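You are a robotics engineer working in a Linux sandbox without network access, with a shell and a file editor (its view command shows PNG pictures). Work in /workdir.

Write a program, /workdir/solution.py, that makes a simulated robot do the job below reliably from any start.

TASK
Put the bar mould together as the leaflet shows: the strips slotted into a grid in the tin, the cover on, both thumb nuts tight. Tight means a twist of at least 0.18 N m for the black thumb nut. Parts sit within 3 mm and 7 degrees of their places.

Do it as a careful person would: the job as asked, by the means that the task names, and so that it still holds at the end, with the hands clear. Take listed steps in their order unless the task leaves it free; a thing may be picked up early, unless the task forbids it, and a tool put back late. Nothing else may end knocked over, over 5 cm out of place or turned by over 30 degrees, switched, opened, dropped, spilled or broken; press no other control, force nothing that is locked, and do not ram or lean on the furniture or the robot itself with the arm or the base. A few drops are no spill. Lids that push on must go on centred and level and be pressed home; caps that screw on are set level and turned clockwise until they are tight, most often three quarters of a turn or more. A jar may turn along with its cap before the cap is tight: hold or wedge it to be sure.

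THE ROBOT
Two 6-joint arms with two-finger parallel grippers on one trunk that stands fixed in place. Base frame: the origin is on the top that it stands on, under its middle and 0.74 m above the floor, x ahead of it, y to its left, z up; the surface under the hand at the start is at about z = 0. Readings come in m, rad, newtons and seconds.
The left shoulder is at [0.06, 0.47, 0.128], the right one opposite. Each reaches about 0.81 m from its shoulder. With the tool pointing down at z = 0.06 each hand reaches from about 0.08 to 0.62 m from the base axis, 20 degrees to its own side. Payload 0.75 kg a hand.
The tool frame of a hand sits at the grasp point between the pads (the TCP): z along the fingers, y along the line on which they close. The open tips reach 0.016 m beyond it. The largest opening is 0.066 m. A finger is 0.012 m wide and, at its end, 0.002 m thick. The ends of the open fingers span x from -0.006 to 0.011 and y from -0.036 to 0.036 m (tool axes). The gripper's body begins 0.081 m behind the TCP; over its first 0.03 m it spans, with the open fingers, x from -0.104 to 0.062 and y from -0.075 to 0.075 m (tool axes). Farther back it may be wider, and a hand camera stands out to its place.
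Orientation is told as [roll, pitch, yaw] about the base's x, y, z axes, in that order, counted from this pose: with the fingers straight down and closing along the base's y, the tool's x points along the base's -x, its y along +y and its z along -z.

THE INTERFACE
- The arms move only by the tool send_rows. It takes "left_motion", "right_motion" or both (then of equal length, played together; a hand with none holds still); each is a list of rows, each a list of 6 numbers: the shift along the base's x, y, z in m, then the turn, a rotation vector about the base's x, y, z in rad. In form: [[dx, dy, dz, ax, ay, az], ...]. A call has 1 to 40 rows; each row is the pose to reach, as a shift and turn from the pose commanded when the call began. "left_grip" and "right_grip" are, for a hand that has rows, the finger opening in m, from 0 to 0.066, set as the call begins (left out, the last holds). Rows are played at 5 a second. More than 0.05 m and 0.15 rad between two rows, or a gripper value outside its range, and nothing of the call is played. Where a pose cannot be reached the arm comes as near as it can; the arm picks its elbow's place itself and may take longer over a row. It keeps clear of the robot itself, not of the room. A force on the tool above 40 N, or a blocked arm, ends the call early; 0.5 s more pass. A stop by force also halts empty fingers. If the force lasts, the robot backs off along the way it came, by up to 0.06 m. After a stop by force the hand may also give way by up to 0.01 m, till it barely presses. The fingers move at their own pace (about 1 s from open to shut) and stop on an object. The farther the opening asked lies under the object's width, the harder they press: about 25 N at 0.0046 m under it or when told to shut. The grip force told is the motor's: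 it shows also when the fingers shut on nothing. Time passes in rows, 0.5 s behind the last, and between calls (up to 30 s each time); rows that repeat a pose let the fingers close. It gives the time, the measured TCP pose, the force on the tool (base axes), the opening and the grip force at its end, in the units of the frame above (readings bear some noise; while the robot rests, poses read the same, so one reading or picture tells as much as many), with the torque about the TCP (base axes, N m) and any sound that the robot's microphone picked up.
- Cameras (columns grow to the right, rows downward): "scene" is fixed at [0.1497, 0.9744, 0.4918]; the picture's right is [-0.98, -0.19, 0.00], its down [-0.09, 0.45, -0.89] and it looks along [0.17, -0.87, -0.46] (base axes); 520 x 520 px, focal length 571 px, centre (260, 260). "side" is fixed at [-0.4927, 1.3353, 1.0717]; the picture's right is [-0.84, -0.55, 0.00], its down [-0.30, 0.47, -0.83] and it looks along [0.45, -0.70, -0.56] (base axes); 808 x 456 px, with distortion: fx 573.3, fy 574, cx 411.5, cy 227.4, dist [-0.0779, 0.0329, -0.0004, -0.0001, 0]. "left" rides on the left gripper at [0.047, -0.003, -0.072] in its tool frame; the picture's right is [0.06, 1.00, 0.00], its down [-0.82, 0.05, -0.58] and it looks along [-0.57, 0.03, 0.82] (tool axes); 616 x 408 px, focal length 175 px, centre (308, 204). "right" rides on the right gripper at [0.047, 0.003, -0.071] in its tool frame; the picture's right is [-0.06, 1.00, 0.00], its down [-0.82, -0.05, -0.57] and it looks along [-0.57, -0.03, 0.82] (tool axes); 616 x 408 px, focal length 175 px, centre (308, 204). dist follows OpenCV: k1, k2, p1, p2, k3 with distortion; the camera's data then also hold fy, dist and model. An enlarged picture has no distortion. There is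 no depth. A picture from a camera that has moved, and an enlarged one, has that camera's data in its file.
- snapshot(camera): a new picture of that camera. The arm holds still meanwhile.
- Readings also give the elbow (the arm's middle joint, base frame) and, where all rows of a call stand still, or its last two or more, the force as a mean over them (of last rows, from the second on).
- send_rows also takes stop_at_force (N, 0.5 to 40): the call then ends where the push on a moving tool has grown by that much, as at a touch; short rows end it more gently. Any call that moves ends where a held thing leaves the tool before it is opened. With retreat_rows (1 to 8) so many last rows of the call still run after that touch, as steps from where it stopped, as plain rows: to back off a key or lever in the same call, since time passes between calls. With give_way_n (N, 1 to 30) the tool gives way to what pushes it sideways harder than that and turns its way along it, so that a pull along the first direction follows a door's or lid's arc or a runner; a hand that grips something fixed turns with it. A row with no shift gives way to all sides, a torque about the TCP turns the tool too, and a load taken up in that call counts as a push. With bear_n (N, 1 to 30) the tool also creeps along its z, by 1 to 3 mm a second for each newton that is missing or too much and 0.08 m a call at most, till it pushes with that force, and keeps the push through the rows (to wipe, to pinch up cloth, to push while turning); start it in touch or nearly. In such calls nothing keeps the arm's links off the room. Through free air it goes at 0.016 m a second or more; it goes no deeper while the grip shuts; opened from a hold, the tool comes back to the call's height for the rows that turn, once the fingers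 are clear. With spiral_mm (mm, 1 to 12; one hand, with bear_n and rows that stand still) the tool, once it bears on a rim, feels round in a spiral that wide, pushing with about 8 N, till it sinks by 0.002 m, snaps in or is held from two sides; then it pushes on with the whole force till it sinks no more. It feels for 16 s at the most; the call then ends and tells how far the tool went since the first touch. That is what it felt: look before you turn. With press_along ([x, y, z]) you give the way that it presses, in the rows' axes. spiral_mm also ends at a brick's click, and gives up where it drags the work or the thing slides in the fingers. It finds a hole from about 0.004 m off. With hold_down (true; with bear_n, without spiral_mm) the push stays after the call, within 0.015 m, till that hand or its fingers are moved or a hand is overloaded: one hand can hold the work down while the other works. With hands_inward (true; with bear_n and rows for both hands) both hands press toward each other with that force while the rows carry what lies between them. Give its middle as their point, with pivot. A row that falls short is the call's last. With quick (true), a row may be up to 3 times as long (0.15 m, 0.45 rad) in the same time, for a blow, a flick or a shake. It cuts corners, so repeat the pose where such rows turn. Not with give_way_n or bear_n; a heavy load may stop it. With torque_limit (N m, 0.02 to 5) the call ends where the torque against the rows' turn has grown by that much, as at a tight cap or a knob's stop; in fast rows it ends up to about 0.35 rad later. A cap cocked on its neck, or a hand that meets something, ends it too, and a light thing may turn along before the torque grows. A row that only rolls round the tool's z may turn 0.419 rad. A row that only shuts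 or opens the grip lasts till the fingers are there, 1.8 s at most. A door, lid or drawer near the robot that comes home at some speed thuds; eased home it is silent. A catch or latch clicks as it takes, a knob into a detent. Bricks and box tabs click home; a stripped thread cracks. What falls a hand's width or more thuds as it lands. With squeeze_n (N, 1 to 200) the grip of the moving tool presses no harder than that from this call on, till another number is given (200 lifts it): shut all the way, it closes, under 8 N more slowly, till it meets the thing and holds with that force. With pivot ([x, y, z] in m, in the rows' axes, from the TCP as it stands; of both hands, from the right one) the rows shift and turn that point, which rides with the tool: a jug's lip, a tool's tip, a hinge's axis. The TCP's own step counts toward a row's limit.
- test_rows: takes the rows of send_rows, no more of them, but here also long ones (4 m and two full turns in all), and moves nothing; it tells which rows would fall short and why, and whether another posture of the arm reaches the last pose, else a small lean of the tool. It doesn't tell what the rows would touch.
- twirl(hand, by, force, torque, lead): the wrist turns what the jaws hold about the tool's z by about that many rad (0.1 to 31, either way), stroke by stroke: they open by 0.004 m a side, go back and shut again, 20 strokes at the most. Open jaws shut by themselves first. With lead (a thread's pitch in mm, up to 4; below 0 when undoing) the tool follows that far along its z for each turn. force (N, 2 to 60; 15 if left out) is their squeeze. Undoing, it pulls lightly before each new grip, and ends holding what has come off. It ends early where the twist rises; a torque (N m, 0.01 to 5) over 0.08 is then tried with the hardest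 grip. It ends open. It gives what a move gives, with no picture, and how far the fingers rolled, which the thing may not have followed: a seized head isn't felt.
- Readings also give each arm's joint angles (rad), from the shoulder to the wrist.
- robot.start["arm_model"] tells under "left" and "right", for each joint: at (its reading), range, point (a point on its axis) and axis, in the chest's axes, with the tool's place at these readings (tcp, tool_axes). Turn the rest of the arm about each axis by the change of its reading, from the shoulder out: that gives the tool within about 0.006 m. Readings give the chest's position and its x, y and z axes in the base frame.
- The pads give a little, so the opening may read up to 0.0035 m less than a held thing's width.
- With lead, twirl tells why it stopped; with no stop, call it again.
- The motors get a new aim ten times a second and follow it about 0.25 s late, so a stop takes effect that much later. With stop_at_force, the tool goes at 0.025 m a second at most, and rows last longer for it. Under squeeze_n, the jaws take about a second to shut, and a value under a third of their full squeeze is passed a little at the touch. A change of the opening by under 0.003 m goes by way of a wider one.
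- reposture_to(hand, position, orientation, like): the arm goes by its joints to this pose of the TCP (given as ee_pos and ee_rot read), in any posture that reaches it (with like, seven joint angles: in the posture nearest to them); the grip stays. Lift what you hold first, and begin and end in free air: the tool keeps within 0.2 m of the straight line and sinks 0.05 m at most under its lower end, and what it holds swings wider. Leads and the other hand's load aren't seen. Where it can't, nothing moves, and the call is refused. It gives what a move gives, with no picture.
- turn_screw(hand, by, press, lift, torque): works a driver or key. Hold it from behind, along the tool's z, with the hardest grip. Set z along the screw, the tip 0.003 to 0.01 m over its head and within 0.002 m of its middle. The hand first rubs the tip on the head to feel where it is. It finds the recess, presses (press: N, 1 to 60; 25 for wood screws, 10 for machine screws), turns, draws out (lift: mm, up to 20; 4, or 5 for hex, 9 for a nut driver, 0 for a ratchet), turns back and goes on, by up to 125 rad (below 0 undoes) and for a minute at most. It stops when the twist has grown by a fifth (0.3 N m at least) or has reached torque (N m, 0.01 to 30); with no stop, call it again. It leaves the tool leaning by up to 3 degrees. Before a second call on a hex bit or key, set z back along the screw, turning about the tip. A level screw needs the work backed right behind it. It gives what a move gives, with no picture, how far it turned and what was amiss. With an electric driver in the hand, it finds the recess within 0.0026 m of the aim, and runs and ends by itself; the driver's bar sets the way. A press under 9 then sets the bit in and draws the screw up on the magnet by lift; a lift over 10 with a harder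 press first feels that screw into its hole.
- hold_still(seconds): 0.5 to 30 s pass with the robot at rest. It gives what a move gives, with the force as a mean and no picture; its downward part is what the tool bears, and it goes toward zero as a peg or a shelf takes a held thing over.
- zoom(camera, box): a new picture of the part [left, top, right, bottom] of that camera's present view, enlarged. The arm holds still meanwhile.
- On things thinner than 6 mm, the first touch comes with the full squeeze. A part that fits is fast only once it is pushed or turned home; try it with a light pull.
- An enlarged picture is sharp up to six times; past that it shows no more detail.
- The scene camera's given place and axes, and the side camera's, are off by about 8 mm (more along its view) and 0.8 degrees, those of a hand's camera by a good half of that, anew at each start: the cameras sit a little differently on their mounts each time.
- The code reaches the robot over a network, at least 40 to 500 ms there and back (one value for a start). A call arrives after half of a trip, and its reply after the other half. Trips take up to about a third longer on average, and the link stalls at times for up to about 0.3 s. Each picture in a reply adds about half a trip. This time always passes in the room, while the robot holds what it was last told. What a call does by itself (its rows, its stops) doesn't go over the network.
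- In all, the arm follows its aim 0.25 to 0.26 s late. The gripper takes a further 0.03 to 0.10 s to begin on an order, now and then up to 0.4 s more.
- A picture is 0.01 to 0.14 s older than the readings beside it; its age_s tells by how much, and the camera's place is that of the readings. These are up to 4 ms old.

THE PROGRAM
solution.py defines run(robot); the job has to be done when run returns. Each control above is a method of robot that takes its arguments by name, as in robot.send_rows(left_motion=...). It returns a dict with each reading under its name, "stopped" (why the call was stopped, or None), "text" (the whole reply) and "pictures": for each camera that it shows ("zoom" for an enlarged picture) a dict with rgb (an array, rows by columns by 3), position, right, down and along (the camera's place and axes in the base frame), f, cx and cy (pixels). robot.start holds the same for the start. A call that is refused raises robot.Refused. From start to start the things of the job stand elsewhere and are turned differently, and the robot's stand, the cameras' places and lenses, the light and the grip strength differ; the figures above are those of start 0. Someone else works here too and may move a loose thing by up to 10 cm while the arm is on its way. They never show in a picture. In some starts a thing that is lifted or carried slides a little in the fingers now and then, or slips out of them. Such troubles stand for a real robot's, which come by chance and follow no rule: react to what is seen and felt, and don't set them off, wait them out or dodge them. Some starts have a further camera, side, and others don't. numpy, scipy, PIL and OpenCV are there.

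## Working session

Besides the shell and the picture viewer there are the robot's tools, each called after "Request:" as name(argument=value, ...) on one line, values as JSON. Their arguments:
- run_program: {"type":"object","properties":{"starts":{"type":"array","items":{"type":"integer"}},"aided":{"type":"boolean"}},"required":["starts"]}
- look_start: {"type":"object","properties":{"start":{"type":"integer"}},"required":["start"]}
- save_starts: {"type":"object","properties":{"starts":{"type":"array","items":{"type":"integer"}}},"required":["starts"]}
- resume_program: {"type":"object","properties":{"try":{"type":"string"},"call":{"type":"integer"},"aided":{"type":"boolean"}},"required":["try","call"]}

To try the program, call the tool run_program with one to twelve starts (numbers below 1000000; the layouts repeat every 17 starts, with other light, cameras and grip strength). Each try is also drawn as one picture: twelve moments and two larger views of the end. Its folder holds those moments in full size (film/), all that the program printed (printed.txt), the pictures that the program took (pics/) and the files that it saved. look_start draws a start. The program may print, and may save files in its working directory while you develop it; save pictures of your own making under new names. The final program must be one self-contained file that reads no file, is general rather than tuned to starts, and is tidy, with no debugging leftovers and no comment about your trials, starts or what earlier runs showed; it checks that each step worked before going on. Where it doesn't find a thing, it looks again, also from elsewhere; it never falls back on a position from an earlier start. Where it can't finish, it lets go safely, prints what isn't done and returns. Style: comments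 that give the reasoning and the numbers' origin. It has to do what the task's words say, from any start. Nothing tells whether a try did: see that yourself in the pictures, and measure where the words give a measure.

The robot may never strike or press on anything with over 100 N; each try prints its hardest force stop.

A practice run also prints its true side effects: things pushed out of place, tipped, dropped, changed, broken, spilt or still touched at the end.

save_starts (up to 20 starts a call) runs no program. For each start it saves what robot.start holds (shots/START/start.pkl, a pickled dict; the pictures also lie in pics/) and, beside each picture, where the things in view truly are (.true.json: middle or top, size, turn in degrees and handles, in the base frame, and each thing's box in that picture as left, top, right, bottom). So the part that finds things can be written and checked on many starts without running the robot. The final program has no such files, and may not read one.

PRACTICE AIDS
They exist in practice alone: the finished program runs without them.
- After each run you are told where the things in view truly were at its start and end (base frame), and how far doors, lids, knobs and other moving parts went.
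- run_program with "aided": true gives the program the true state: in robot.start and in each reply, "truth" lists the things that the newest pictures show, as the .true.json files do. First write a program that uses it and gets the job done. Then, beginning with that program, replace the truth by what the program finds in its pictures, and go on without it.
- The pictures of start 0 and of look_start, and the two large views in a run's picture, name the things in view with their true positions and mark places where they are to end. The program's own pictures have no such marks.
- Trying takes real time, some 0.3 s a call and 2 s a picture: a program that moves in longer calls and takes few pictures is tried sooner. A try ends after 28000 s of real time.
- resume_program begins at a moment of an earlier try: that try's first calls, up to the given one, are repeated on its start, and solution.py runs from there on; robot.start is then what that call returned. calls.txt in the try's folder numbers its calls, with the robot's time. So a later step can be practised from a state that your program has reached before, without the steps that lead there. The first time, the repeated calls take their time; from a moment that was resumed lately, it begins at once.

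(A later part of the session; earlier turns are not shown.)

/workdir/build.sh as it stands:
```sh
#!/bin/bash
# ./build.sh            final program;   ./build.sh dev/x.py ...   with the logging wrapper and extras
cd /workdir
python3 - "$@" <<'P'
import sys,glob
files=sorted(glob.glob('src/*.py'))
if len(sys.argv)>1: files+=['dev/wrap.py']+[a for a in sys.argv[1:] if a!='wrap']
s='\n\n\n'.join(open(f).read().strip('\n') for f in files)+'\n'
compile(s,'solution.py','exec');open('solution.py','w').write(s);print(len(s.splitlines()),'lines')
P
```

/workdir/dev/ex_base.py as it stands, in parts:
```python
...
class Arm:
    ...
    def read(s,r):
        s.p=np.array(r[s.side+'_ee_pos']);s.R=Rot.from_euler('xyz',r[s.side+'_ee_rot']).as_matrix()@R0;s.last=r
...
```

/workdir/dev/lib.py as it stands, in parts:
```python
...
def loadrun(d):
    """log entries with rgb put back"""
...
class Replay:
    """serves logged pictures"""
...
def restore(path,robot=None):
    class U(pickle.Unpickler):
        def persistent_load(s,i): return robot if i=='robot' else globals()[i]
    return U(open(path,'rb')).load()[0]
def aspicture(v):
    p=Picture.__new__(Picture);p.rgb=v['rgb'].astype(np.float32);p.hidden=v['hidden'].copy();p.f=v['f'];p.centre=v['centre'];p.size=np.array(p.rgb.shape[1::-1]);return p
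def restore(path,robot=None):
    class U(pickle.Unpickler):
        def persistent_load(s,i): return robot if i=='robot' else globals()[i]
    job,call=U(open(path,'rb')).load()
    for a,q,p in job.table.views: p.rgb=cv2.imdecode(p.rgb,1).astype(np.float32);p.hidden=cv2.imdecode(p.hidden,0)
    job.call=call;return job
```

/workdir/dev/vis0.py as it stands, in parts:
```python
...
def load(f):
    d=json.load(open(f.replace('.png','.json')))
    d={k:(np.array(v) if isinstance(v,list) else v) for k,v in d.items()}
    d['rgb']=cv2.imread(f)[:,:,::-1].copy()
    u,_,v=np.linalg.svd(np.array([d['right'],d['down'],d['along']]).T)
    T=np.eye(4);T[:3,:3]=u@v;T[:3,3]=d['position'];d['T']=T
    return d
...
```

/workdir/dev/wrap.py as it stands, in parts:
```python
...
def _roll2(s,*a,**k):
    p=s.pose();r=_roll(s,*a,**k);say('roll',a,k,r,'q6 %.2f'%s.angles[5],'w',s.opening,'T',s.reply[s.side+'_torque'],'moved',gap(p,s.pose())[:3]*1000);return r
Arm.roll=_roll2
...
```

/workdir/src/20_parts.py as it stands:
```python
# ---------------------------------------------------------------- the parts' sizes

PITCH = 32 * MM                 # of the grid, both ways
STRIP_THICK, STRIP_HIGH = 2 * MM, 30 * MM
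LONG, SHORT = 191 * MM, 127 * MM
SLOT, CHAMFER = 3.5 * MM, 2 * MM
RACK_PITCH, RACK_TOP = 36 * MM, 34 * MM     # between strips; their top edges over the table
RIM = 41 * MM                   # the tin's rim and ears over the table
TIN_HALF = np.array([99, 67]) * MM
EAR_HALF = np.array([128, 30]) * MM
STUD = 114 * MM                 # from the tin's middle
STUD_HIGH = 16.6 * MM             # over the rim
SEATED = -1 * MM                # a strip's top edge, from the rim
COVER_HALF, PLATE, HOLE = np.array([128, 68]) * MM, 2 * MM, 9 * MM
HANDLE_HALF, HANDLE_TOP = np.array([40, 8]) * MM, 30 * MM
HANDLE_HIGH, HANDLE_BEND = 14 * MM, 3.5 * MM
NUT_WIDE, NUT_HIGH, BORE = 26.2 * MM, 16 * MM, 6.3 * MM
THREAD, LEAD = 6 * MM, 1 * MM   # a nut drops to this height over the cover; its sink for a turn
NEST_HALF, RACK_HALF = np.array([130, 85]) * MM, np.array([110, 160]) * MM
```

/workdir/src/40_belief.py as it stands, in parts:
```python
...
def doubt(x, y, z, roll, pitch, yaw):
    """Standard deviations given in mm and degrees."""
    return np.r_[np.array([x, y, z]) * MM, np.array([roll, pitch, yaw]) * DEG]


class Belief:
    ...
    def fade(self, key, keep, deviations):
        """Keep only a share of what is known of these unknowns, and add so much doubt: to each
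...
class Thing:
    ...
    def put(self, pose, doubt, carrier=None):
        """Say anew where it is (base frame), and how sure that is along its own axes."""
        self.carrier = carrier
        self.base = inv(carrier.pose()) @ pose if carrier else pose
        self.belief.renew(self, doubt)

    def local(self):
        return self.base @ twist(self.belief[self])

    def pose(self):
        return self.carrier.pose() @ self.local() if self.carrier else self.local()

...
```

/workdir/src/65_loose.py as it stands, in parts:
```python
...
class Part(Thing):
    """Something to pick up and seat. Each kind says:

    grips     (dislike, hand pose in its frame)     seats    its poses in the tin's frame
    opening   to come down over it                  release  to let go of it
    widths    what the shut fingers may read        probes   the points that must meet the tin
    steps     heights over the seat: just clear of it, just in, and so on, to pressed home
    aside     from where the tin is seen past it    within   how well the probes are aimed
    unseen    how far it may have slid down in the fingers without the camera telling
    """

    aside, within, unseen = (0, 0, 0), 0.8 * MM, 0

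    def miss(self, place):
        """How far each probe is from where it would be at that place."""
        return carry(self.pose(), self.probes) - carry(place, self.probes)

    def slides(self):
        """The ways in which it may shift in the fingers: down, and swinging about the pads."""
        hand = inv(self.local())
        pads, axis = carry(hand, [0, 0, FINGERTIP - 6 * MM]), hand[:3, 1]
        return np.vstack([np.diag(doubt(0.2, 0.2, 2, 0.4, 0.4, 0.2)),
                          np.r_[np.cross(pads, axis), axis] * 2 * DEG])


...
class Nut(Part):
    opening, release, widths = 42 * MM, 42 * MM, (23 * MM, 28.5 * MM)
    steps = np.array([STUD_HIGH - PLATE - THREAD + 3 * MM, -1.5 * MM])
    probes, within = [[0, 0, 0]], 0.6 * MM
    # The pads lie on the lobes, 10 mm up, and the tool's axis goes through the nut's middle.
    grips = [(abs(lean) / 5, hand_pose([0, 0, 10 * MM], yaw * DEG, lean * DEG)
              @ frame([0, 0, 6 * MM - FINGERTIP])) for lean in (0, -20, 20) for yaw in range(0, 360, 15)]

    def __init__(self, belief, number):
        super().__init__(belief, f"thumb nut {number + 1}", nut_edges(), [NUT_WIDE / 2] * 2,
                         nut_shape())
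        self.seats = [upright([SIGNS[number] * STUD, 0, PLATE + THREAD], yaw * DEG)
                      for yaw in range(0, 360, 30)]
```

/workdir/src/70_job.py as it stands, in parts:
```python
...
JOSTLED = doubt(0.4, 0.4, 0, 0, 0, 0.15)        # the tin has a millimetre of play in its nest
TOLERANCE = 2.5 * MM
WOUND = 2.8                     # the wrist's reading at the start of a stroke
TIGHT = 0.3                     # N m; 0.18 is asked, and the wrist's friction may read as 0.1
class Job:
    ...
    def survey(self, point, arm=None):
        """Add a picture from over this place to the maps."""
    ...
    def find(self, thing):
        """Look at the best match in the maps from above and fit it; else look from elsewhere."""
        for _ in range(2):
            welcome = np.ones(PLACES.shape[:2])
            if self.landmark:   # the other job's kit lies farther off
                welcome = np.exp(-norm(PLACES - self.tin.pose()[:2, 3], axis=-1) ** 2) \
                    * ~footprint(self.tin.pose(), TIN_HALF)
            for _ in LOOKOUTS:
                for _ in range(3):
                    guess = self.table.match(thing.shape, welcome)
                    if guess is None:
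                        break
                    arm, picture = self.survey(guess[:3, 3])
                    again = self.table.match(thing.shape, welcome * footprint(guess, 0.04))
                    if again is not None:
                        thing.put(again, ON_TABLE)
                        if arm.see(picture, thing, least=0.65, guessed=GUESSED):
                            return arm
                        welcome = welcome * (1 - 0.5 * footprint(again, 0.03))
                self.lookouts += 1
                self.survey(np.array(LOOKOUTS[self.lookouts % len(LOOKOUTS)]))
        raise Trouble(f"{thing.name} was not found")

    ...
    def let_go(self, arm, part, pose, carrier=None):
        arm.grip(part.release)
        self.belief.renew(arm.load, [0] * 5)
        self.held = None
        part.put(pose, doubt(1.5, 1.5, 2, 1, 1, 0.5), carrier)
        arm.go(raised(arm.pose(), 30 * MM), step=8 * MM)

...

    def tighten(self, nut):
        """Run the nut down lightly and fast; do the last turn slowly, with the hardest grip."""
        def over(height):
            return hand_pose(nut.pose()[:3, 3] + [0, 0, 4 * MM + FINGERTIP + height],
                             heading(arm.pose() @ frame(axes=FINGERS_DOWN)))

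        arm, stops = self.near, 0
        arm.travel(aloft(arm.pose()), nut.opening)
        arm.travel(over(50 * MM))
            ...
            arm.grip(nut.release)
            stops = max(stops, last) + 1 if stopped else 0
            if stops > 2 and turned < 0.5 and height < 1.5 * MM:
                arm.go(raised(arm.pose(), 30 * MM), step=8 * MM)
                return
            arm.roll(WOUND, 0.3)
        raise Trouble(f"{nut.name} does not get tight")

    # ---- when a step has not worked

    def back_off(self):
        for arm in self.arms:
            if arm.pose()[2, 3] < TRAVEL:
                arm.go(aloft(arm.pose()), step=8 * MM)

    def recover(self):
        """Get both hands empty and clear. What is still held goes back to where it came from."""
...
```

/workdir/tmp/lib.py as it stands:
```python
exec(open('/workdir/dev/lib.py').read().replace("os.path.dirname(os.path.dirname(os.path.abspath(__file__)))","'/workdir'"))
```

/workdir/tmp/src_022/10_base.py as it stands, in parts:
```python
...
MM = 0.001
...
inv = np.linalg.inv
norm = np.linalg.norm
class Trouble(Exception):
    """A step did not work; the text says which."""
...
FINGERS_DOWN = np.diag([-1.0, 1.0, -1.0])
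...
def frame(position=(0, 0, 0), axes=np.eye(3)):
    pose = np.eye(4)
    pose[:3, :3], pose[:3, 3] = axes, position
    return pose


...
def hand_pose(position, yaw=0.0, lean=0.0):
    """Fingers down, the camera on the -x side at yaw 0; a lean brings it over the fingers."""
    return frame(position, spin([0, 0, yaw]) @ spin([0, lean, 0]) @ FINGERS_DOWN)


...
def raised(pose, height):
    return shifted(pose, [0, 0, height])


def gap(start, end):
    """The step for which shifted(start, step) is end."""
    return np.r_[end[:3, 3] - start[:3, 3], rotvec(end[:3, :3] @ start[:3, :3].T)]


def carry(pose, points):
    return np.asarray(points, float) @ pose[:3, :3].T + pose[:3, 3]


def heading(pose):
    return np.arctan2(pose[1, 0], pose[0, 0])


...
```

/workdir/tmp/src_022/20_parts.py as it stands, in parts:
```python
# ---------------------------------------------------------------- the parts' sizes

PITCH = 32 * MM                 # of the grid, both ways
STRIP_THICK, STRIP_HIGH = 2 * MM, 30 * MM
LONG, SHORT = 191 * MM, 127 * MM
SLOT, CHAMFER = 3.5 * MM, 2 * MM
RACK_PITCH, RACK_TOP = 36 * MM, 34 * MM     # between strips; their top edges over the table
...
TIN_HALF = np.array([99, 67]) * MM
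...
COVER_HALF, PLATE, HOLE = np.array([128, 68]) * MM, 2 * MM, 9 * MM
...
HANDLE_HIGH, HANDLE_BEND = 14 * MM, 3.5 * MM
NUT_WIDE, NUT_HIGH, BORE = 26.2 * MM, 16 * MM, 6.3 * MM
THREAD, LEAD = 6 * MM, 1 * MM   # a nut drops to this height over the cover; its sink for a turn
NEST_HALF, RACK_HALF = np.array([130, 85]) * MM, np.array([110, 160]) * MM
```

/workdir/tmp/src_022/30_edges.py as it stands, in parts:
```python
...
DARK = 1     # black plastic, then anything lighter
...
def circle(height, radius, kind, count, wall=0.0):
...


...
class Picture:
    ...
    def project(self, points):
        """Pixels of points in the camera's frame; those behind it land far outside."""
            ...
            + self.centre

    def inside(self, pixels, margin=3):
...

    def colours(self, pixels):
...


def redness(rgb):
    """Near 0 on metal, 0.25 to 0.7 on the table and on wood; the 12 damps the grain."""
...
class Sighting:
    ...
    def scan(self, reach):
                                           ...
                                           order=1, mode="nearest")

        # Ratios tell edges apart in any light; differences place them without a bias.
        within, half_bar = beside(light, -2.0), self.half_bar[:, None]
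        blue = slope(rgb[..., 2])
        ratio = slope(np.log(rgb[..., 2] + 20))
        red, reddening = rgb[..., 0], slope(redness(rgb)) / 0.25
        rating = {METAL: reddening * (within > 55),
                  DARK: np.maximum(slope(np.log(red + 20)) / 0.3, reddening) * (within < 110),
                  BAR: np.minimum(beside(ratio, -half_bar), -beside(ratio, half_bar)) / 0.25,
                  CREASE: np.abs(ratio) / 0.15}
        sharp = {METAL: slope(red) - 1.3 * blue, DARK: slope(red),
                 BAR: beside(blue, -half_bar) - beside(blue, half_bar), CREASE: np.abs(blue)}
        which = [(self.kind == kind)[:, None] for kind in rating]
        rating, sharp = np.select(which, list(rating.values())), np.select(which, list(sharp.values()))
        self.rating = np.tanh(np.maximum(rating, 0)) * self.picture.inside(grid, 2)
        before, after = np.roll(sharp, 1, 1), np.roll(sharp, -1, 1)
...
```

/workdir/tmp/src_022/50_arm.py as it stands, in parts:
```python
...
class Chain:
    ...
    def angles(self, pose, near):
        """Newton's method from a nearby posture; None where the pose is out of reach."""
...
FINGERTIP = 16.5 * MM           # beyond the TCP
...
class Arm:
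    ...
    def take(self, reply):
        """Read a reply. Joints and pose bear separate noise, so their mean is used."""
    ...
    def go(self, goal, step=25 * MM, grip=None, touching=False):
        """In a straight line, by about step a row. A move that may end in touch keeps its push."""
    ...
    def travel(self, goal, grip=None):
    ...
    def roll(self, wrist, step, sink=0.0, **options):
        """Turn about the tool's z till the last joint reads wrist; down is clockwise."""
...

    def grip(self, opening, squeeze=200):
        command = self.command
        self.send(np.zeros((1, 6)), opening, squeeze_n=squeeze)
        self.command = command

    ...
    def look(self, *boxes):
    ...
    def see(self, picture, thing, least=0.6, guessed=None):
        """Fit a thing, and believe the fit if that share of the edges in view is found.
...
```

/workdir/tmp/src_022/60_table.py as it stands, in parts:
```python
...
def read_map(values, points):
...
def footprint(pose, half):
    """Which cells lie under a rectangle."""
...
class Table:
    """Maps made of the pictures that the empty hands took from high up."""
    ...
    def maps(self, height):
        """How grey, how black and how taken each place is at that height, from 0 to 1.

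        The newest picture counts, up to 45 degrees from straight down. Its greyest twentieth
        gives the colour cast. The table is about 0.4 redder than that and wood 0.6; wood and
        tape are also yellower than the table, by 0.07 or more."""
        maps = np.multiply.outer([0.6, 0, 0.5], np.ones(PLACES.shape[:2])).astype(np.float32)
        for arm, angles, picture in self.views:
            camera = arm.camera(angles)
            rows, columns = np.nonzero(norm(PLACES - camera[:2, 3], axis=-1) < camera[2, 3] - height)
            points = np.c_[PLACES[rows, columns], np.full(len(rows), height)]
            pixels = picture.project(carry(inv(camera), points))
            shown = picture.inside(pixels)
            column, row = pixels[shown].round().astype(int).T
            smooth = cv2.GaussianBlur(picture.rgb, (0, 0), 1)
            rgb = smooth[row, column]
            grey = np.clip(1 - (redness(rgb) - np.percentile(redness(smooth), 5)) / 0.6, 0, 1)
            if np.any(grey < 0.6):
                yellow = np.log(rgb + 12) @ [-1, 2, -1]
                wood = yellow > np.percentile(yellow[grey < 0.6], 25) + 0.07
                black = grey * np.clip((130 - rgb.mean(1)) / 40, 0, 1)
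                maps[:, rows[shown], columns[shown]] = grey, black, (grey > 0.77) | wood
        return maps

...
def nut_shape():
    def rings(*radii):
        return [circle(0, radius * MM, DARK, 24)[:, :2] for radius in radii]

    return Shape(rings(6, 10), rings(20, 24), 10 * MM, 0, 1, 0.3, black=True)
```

View /workdir/tmp/a.png

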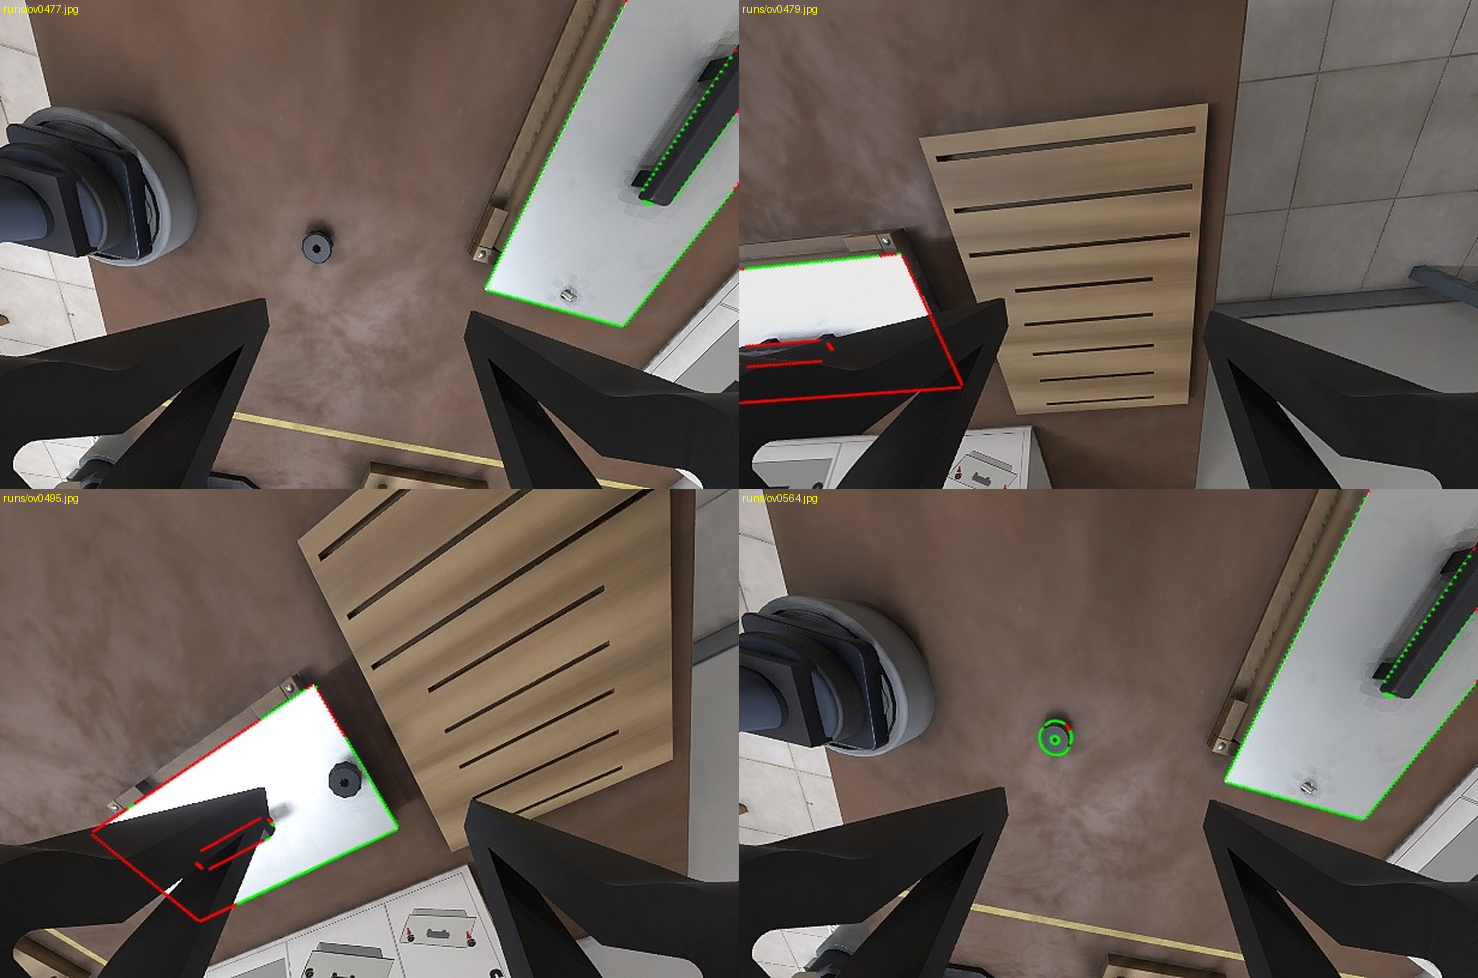

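```bash
cd /workdir; sed -i 's/NUT_WIDE, NUT_HIGH, BORE = 26.2/NUT_WIDE, NUT_HIGH, BORE = 25.8/' src/20_parts.py; cat > tmp/n5.py <<'E'
exec(open('tmp/lib.py').read())
# every survey picture with true nut positions -> rectified patches
data=[]
for d in sorted(glob.glob('runs/02[023]_start*')):
    cks=sorted(glob.glob(d+'/ck_*.pkl'),key=os.path.getmtime)
    if not cks: continue
    L=loadrun(d);R=Replay(L)
    try: job=restore(cks[-1],R)
    except Exception as e: print(d,e);continue
    for i,(n,kw,r) in enumerate(L):
        if n!='zoom' or 'truth' not in r: continue
        side=kw['camera'];A=job.arms[side=='right']
        if r[side+'_width']<.064 or r[side+'_ee_pos'][2]<.19: continue
        A.take(r);R.queue=[r];A.calibrated=True;p=A.look()
        C=A.camera();nuts=[t['centre'] for t in r['truth'] if 'thumb' in t['name'] and t['centre'][2]<.02]
        data.append((d,i,dict(rgb=cv2.imencode('.png',p.rgb.astype(np.uint8))[1],hidden=cv2.imencode('.png',p.hidden)[1],f=p.f,centre=p.centre),C,nuts,job.tin.pose()))
    print(d,len(data))
pickle.dump(data,open('tmp/survey.pkl','wb'))
E
python3 tmp/n5.py | tail -3
cat > tmp/n6.py <<'E'
exec(open('tmp/lib.py').read())
D=pickle.load(open('tmp/survey.pkl','rb'))
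class A:
    def camera(s,C): return C
rows=[]
ring=lambda *r:np.vstack([circle(0,x*MM,DARK,24)[:,:2] for x in r])
for d,i,v,C,nuts,tin in D:
    v=dict(v,rgb=cv2.imdecode(v['rgb'],1),hidden=cv2.imdecode(v['hidden'],0));p=aspicture(v)
    T=Table();T.views=[(A(),C,p)];M=T.maps(.010)
    for c in nuts:
        if norm(c[:2]-C[:2,3])>C[2,3]-.04: continue
        px=lambda P:p.project(carry(inv(C),np.c_[P,np.full(len(P),.01)]))
        if not p.inside(px(c[:2]+ring(30))).all(): continue
        best=None
        for o in np.mgrid[-16:17:2,-16:17:2].reshape(2,-1).T*MM:
            a,b=c[:2]+o+ring(6,10),c[:2]+o+ring(20,24)
            s=read_map(M[0],a).mean()-read_map(M[0],b).mean()
            if best is None or s>best[0]: best=(s,read_map(M[1],a).mean()-read_map(M[0],b).mean(),a,b)
        s,s0,a,b=best
        ca,cb=p.colours(px(a)[None])[0],p.colours(px(b)[None])[0]
        rows.append((s0,s,ca.mean(),cb.mean(),redness(ca).mean(),redness(cb).mean(),int(d[-3:]),i))
R=np.array(rows);np.set_printoptions(precision=2);print(len(R));print(R[np.argsort(R[:,0])][:14]);print(np.percentile(R[:,:6],[0,5,50,95,100],axis=0))
E
python3 tmp/n6.py
```

```text
Traceback (most recent call last):
  File "/workdir/tmp/n5.py", line 13, in <module>
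    if r[side+'_width']<.064 or r[side+'_ee_pos'][2]<.19: continue
       ~^^^^^^^^^^^^^^^
KeyError: 'left_width'
Traceback (most recent call last):
  File "/workdir/tmp/n6.py", line 2, in <module>
    D=pickle.load(open('tmp/survey.pkl','rb'))
                  ~~~~^^^^^^^^^^^^^^^^^^^^^^^
FileNotFoundError: [Errno 2] No such file or directory: 'tmp/survey.pkl'
```

```bash
cd /workdir; python3 - <<'E'
s=open('tmp/n5.py').read()
s=s.replace("        if n!='zoom' or","        if 'left_width' in r: last=r\n        if n!='zoom' or").replace("r[side+'_width']<.064 or r[side+'_ee_pos']","last[side+'_width']<.064 or last[side+'_ee_pos']").replace("A.take(r)","A.take(last)")
open('tmp/n5.py','w').write(s)
E
python3 tmp/n5.py | tail -3; python3 tmp/n6.py
```

```text
runs/023_start207 206
runs/023_start208 221
runs/023_start209 234
94
[[ -0.26   0.43 127.68  85.5   -0.13   0.23 207.   312.  ]
 [ -0.07   0.41 114.06  91.33  -0.16   0.16 141.     3.  ]
 [  0.09   0.45 107.45 100.5   -0.16   0.19 141.   315.  ]
 [  0.14   0.48 107.22 102.45  -0.16   0.2  141.   305.  ]
 [  0.21   0.44 102.36 103.77  -0.12   0.2  207.   477.  ]
 [  0.22   0.43 101.3  103.06  -0.12   0.2  207.   512.  ]
 [  0.22   0.43 101.31 102.72  -0.12   0.19 207.   539.  ]
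 [  0.25   0.44 100.91 101.74  -0.12   0.2  207.   504.  ]
 [  0.28   0.43  87.32  74.82  -0.04   0.27 126.    15.  ]
 [  0.29   0.5   99.42  74.3   -0.06   0.28 139.   299.  ]
 [  0.31   0.43  96.95  98.74  -0.13   0.2  207.   485.  ]
 [  0.32   0.44  96.79  98.54  -0.12   0.2  207.   531.  ]
 [  0.33   0.43  96.37  92.17   0.02   0.31 119.     3.  ]
 [  0.34   0.38  87.6  119.32  -0.04   0.22 208.   401.  ]]
[[ -0.26   0.38  31.02  48.21  -0.22   0.16]
 [  0.22   0.43  40.62  55.43  -0.17   0.19]
 [  0.57   0.57  70.45  74.64  -0.04   0.31]
 [  0.7    0.7  101.67 102.55   0.04   0.44]
 [  0.71   0.71 127.68 119.32   0.07   0.48]]
```

```bash
cd /workdir; cat > tmp/ed.py <<'E'
def sub(f,a,b,n=1):
    f='/workdir/'+(f if '/' in f else 'src/'+[x for x in __import__('os').listdir('/workdir/src') if x.startswith(f)][0])
    s=open(f).read();assert s.count(a)>=1,(f,a);assert n==0 or s.count(a)==1,('many',f,a);open(f,'w').write(s.replace(a,b))
def between(f,a,b,new):
    f='/workdir/'+(f if '/' in f else 'src/'+[x for x in __import__('os').listdir('/workdir/src') if x.startswith(f)][0])
    s=open(f).read();i=s.index(a);j=s.index(b,i) if b else len(s);open(f,'w').write(s[:i]+new+s[j:])
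E
python3 - <<'E'
exec(open('tmp/ed.py').read())
sub('60','(130 - rgb.mean(1)) / 40','(180 - rgb.mean(1)) / 50')
sub('60','1, 0.3, black=True','1, 0.25, black=True')
sub('30','(within < 110)','(within < 140)')
sub('70','~footprint(self.tin.pose(), TIN_HALF)','~footprint(self.tin.pose(), NEST_HALF)')
sub('65','''    unseen    how far it may have slid down in the fingers without the camera telling
''','''    unseen    how far it may have slid down in the fingers without the camera telling
    play      how far from its seat it may settle
''')
sub('65','''    aside, within, unseen = (0, 0, 0), 0.8 * MM, 0
''','''    aside, within, unseen = (0, 0, 0), 0.8 * MM, 0
    play = doubt(1.5, 1.5, 2, 1, 1, 0.5)
''')
sub('65','''    probes, within = [[0, 0, 0]], 0.6 * MM
''','''    probes, within, play = [[0, 0, 0]], 0.6 * MM, doubt(0.3, 0.3, 1, 0.5, 0.5, 0.1)
''')
sub('70','part.put(pose, doubt(1.5, 1.5, 2, 1, 1, 0.5), carrier)','part.put(pose, part.play, carrier)')
between('70','    def tighten(self, nut)','    # ---- when a step has not','''    def height_on_stud(self, nut):
        """Look at the nut, and tell how high it still is over the cover."""
        self.belief.fade(self.tin, 1, JOSTLED)
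        self.belief.fade(nut, 1, doubt(0, 0, 0.7, 0, 0, 0))
        picture = self.near.look()
        self.near.see(picture, self.cover)
        if not self.near.see(picture, nut):
            raise Trouble(f"{nut.name} is not on its stud")
        return nut.local()[2, 3] - PLATE

    def tighten(self, nut):
        """Run the nut down lightly and fast; do the last turns slowly, with the hardest grip."""
        def around():
            return hand_pose(nut.pose()[:3, 3] + [0, 0, 4 * MM + FINGERTIP],
                             heading(arm.pose() @ frame(axes=FINGERS_DOWN)))

        arm, firm = self.near, False
        arm.travel(hand_pose(nut.pose()[:3, 3] + [0, 0, 70 * MM]), nut.opening)
        self.height_on_stud(nut)
        arm.go(around(), step=8 * MM)
        for stroke in range(20):
            arm.roll(WOUND, 0.3)
            height = self.height_on_stud(nut)
            for _ in range(3):
                if np.abs(gap(around(), arm.pose()) / [1.5, 1.5, 1.5, 30, 30, 1e3]).max() > MM:
                    arm.go(around(), step=5 * MM)
            firm = firm or stroke >= 5 or height < 1.5 * LEAD
            arm.grip(0, 200 if firm else 15)
            if not nut.widths[0] < arm.opening < nut.widths[1]:
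                raise Trouble(f"{nut.name} is not in the fingers")
            tight = False
            if not firm:
                firm = arm.roll(-WOUND, 0.3, LEAD * WOUND / np.pi, torque_limit=0.22)
            elif arm.roll(WOUND - 2.7, 0.07, torque_limit=0.22):
                tight = arm.wind_up(TIGHT)
            arm.grip(nut.release)
            if tight:
                arm.go(raised(arm.pose(), 30 * MM), step=8 * MM)
                if self.height_on_stud(nut) > TOLERANCE:
                    raise Trouble(f"{nut.name} jams on its stud")
                return
        raise Trouble(f"{nut.name} does not get tight")

''')
sub('50','''    def grip(self, opening''','''    def wind_up(self, torque):
        """Turn on in small steps, and tell whether what is held stands that twist at rest."""
        for _ in range(8):
            self.roll(self.angles[5] - 0.05, 0.03)
            if self.reply[self.side + "_torque"][2] > torque:
                return True
        return False

    def grip(self, opening''')
sub('dev/wrap.py',"'moved',gap(p,s.pose())[:3]*1000)","'moved',gap(p,s.pose())[:3]*1000,[t['yaw'] for t in s.robot.truth if 'thumb' in t['name']])")
E
./build.sh wrap; python3 - <<'E'
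import pickle
L=pickle.load(open('/workdir/runs/023_start207/log.pkl','rb'))
for n,kw,r in L[::-1]:
    if r.get('truth'):
        print([t for t in r['truth'] if 'thumb' in t['name']]);break
print([k for k in L[665][2]], 'truth' in L[665][2])
E
```

```text
1495 lines
[{'name': 'black thumb nut', 'centre': [0.368, 0.249, 0.052], 'size': [0.027, 0.026, 0.016], 'yaw': -171.0, 'tilt': 0, 'foot_top_z': [0.044, 0.06]}, {'name': 'black thumb nut', 'centre': [0.366, 0.021, 0.052], 'size': [0.027, 0.026, 0.016], 'yaw': 138.0, 'tilt': 0, 'foot_top_z': [0.044, 0.06]}]
['stopped', 'text', 'clock', 'left_ee_pos', 'left_ee_rot', 'left_force', 'left_torque', 'left_width', 'left_finger_force', 'left_joint angles', 'left_elbow', 'right_ee_pos', 'right_ee_rot', 'right_force', 'right_torque', 'right_width', 'right_finger_force', 'right_joint angles', 'right_elbow', "left joints allow a turn about the tool's z of", 'chest position', 'chest axes', 'stopped in row 25 (left hand)', 'truth', 'pictures'] True
```

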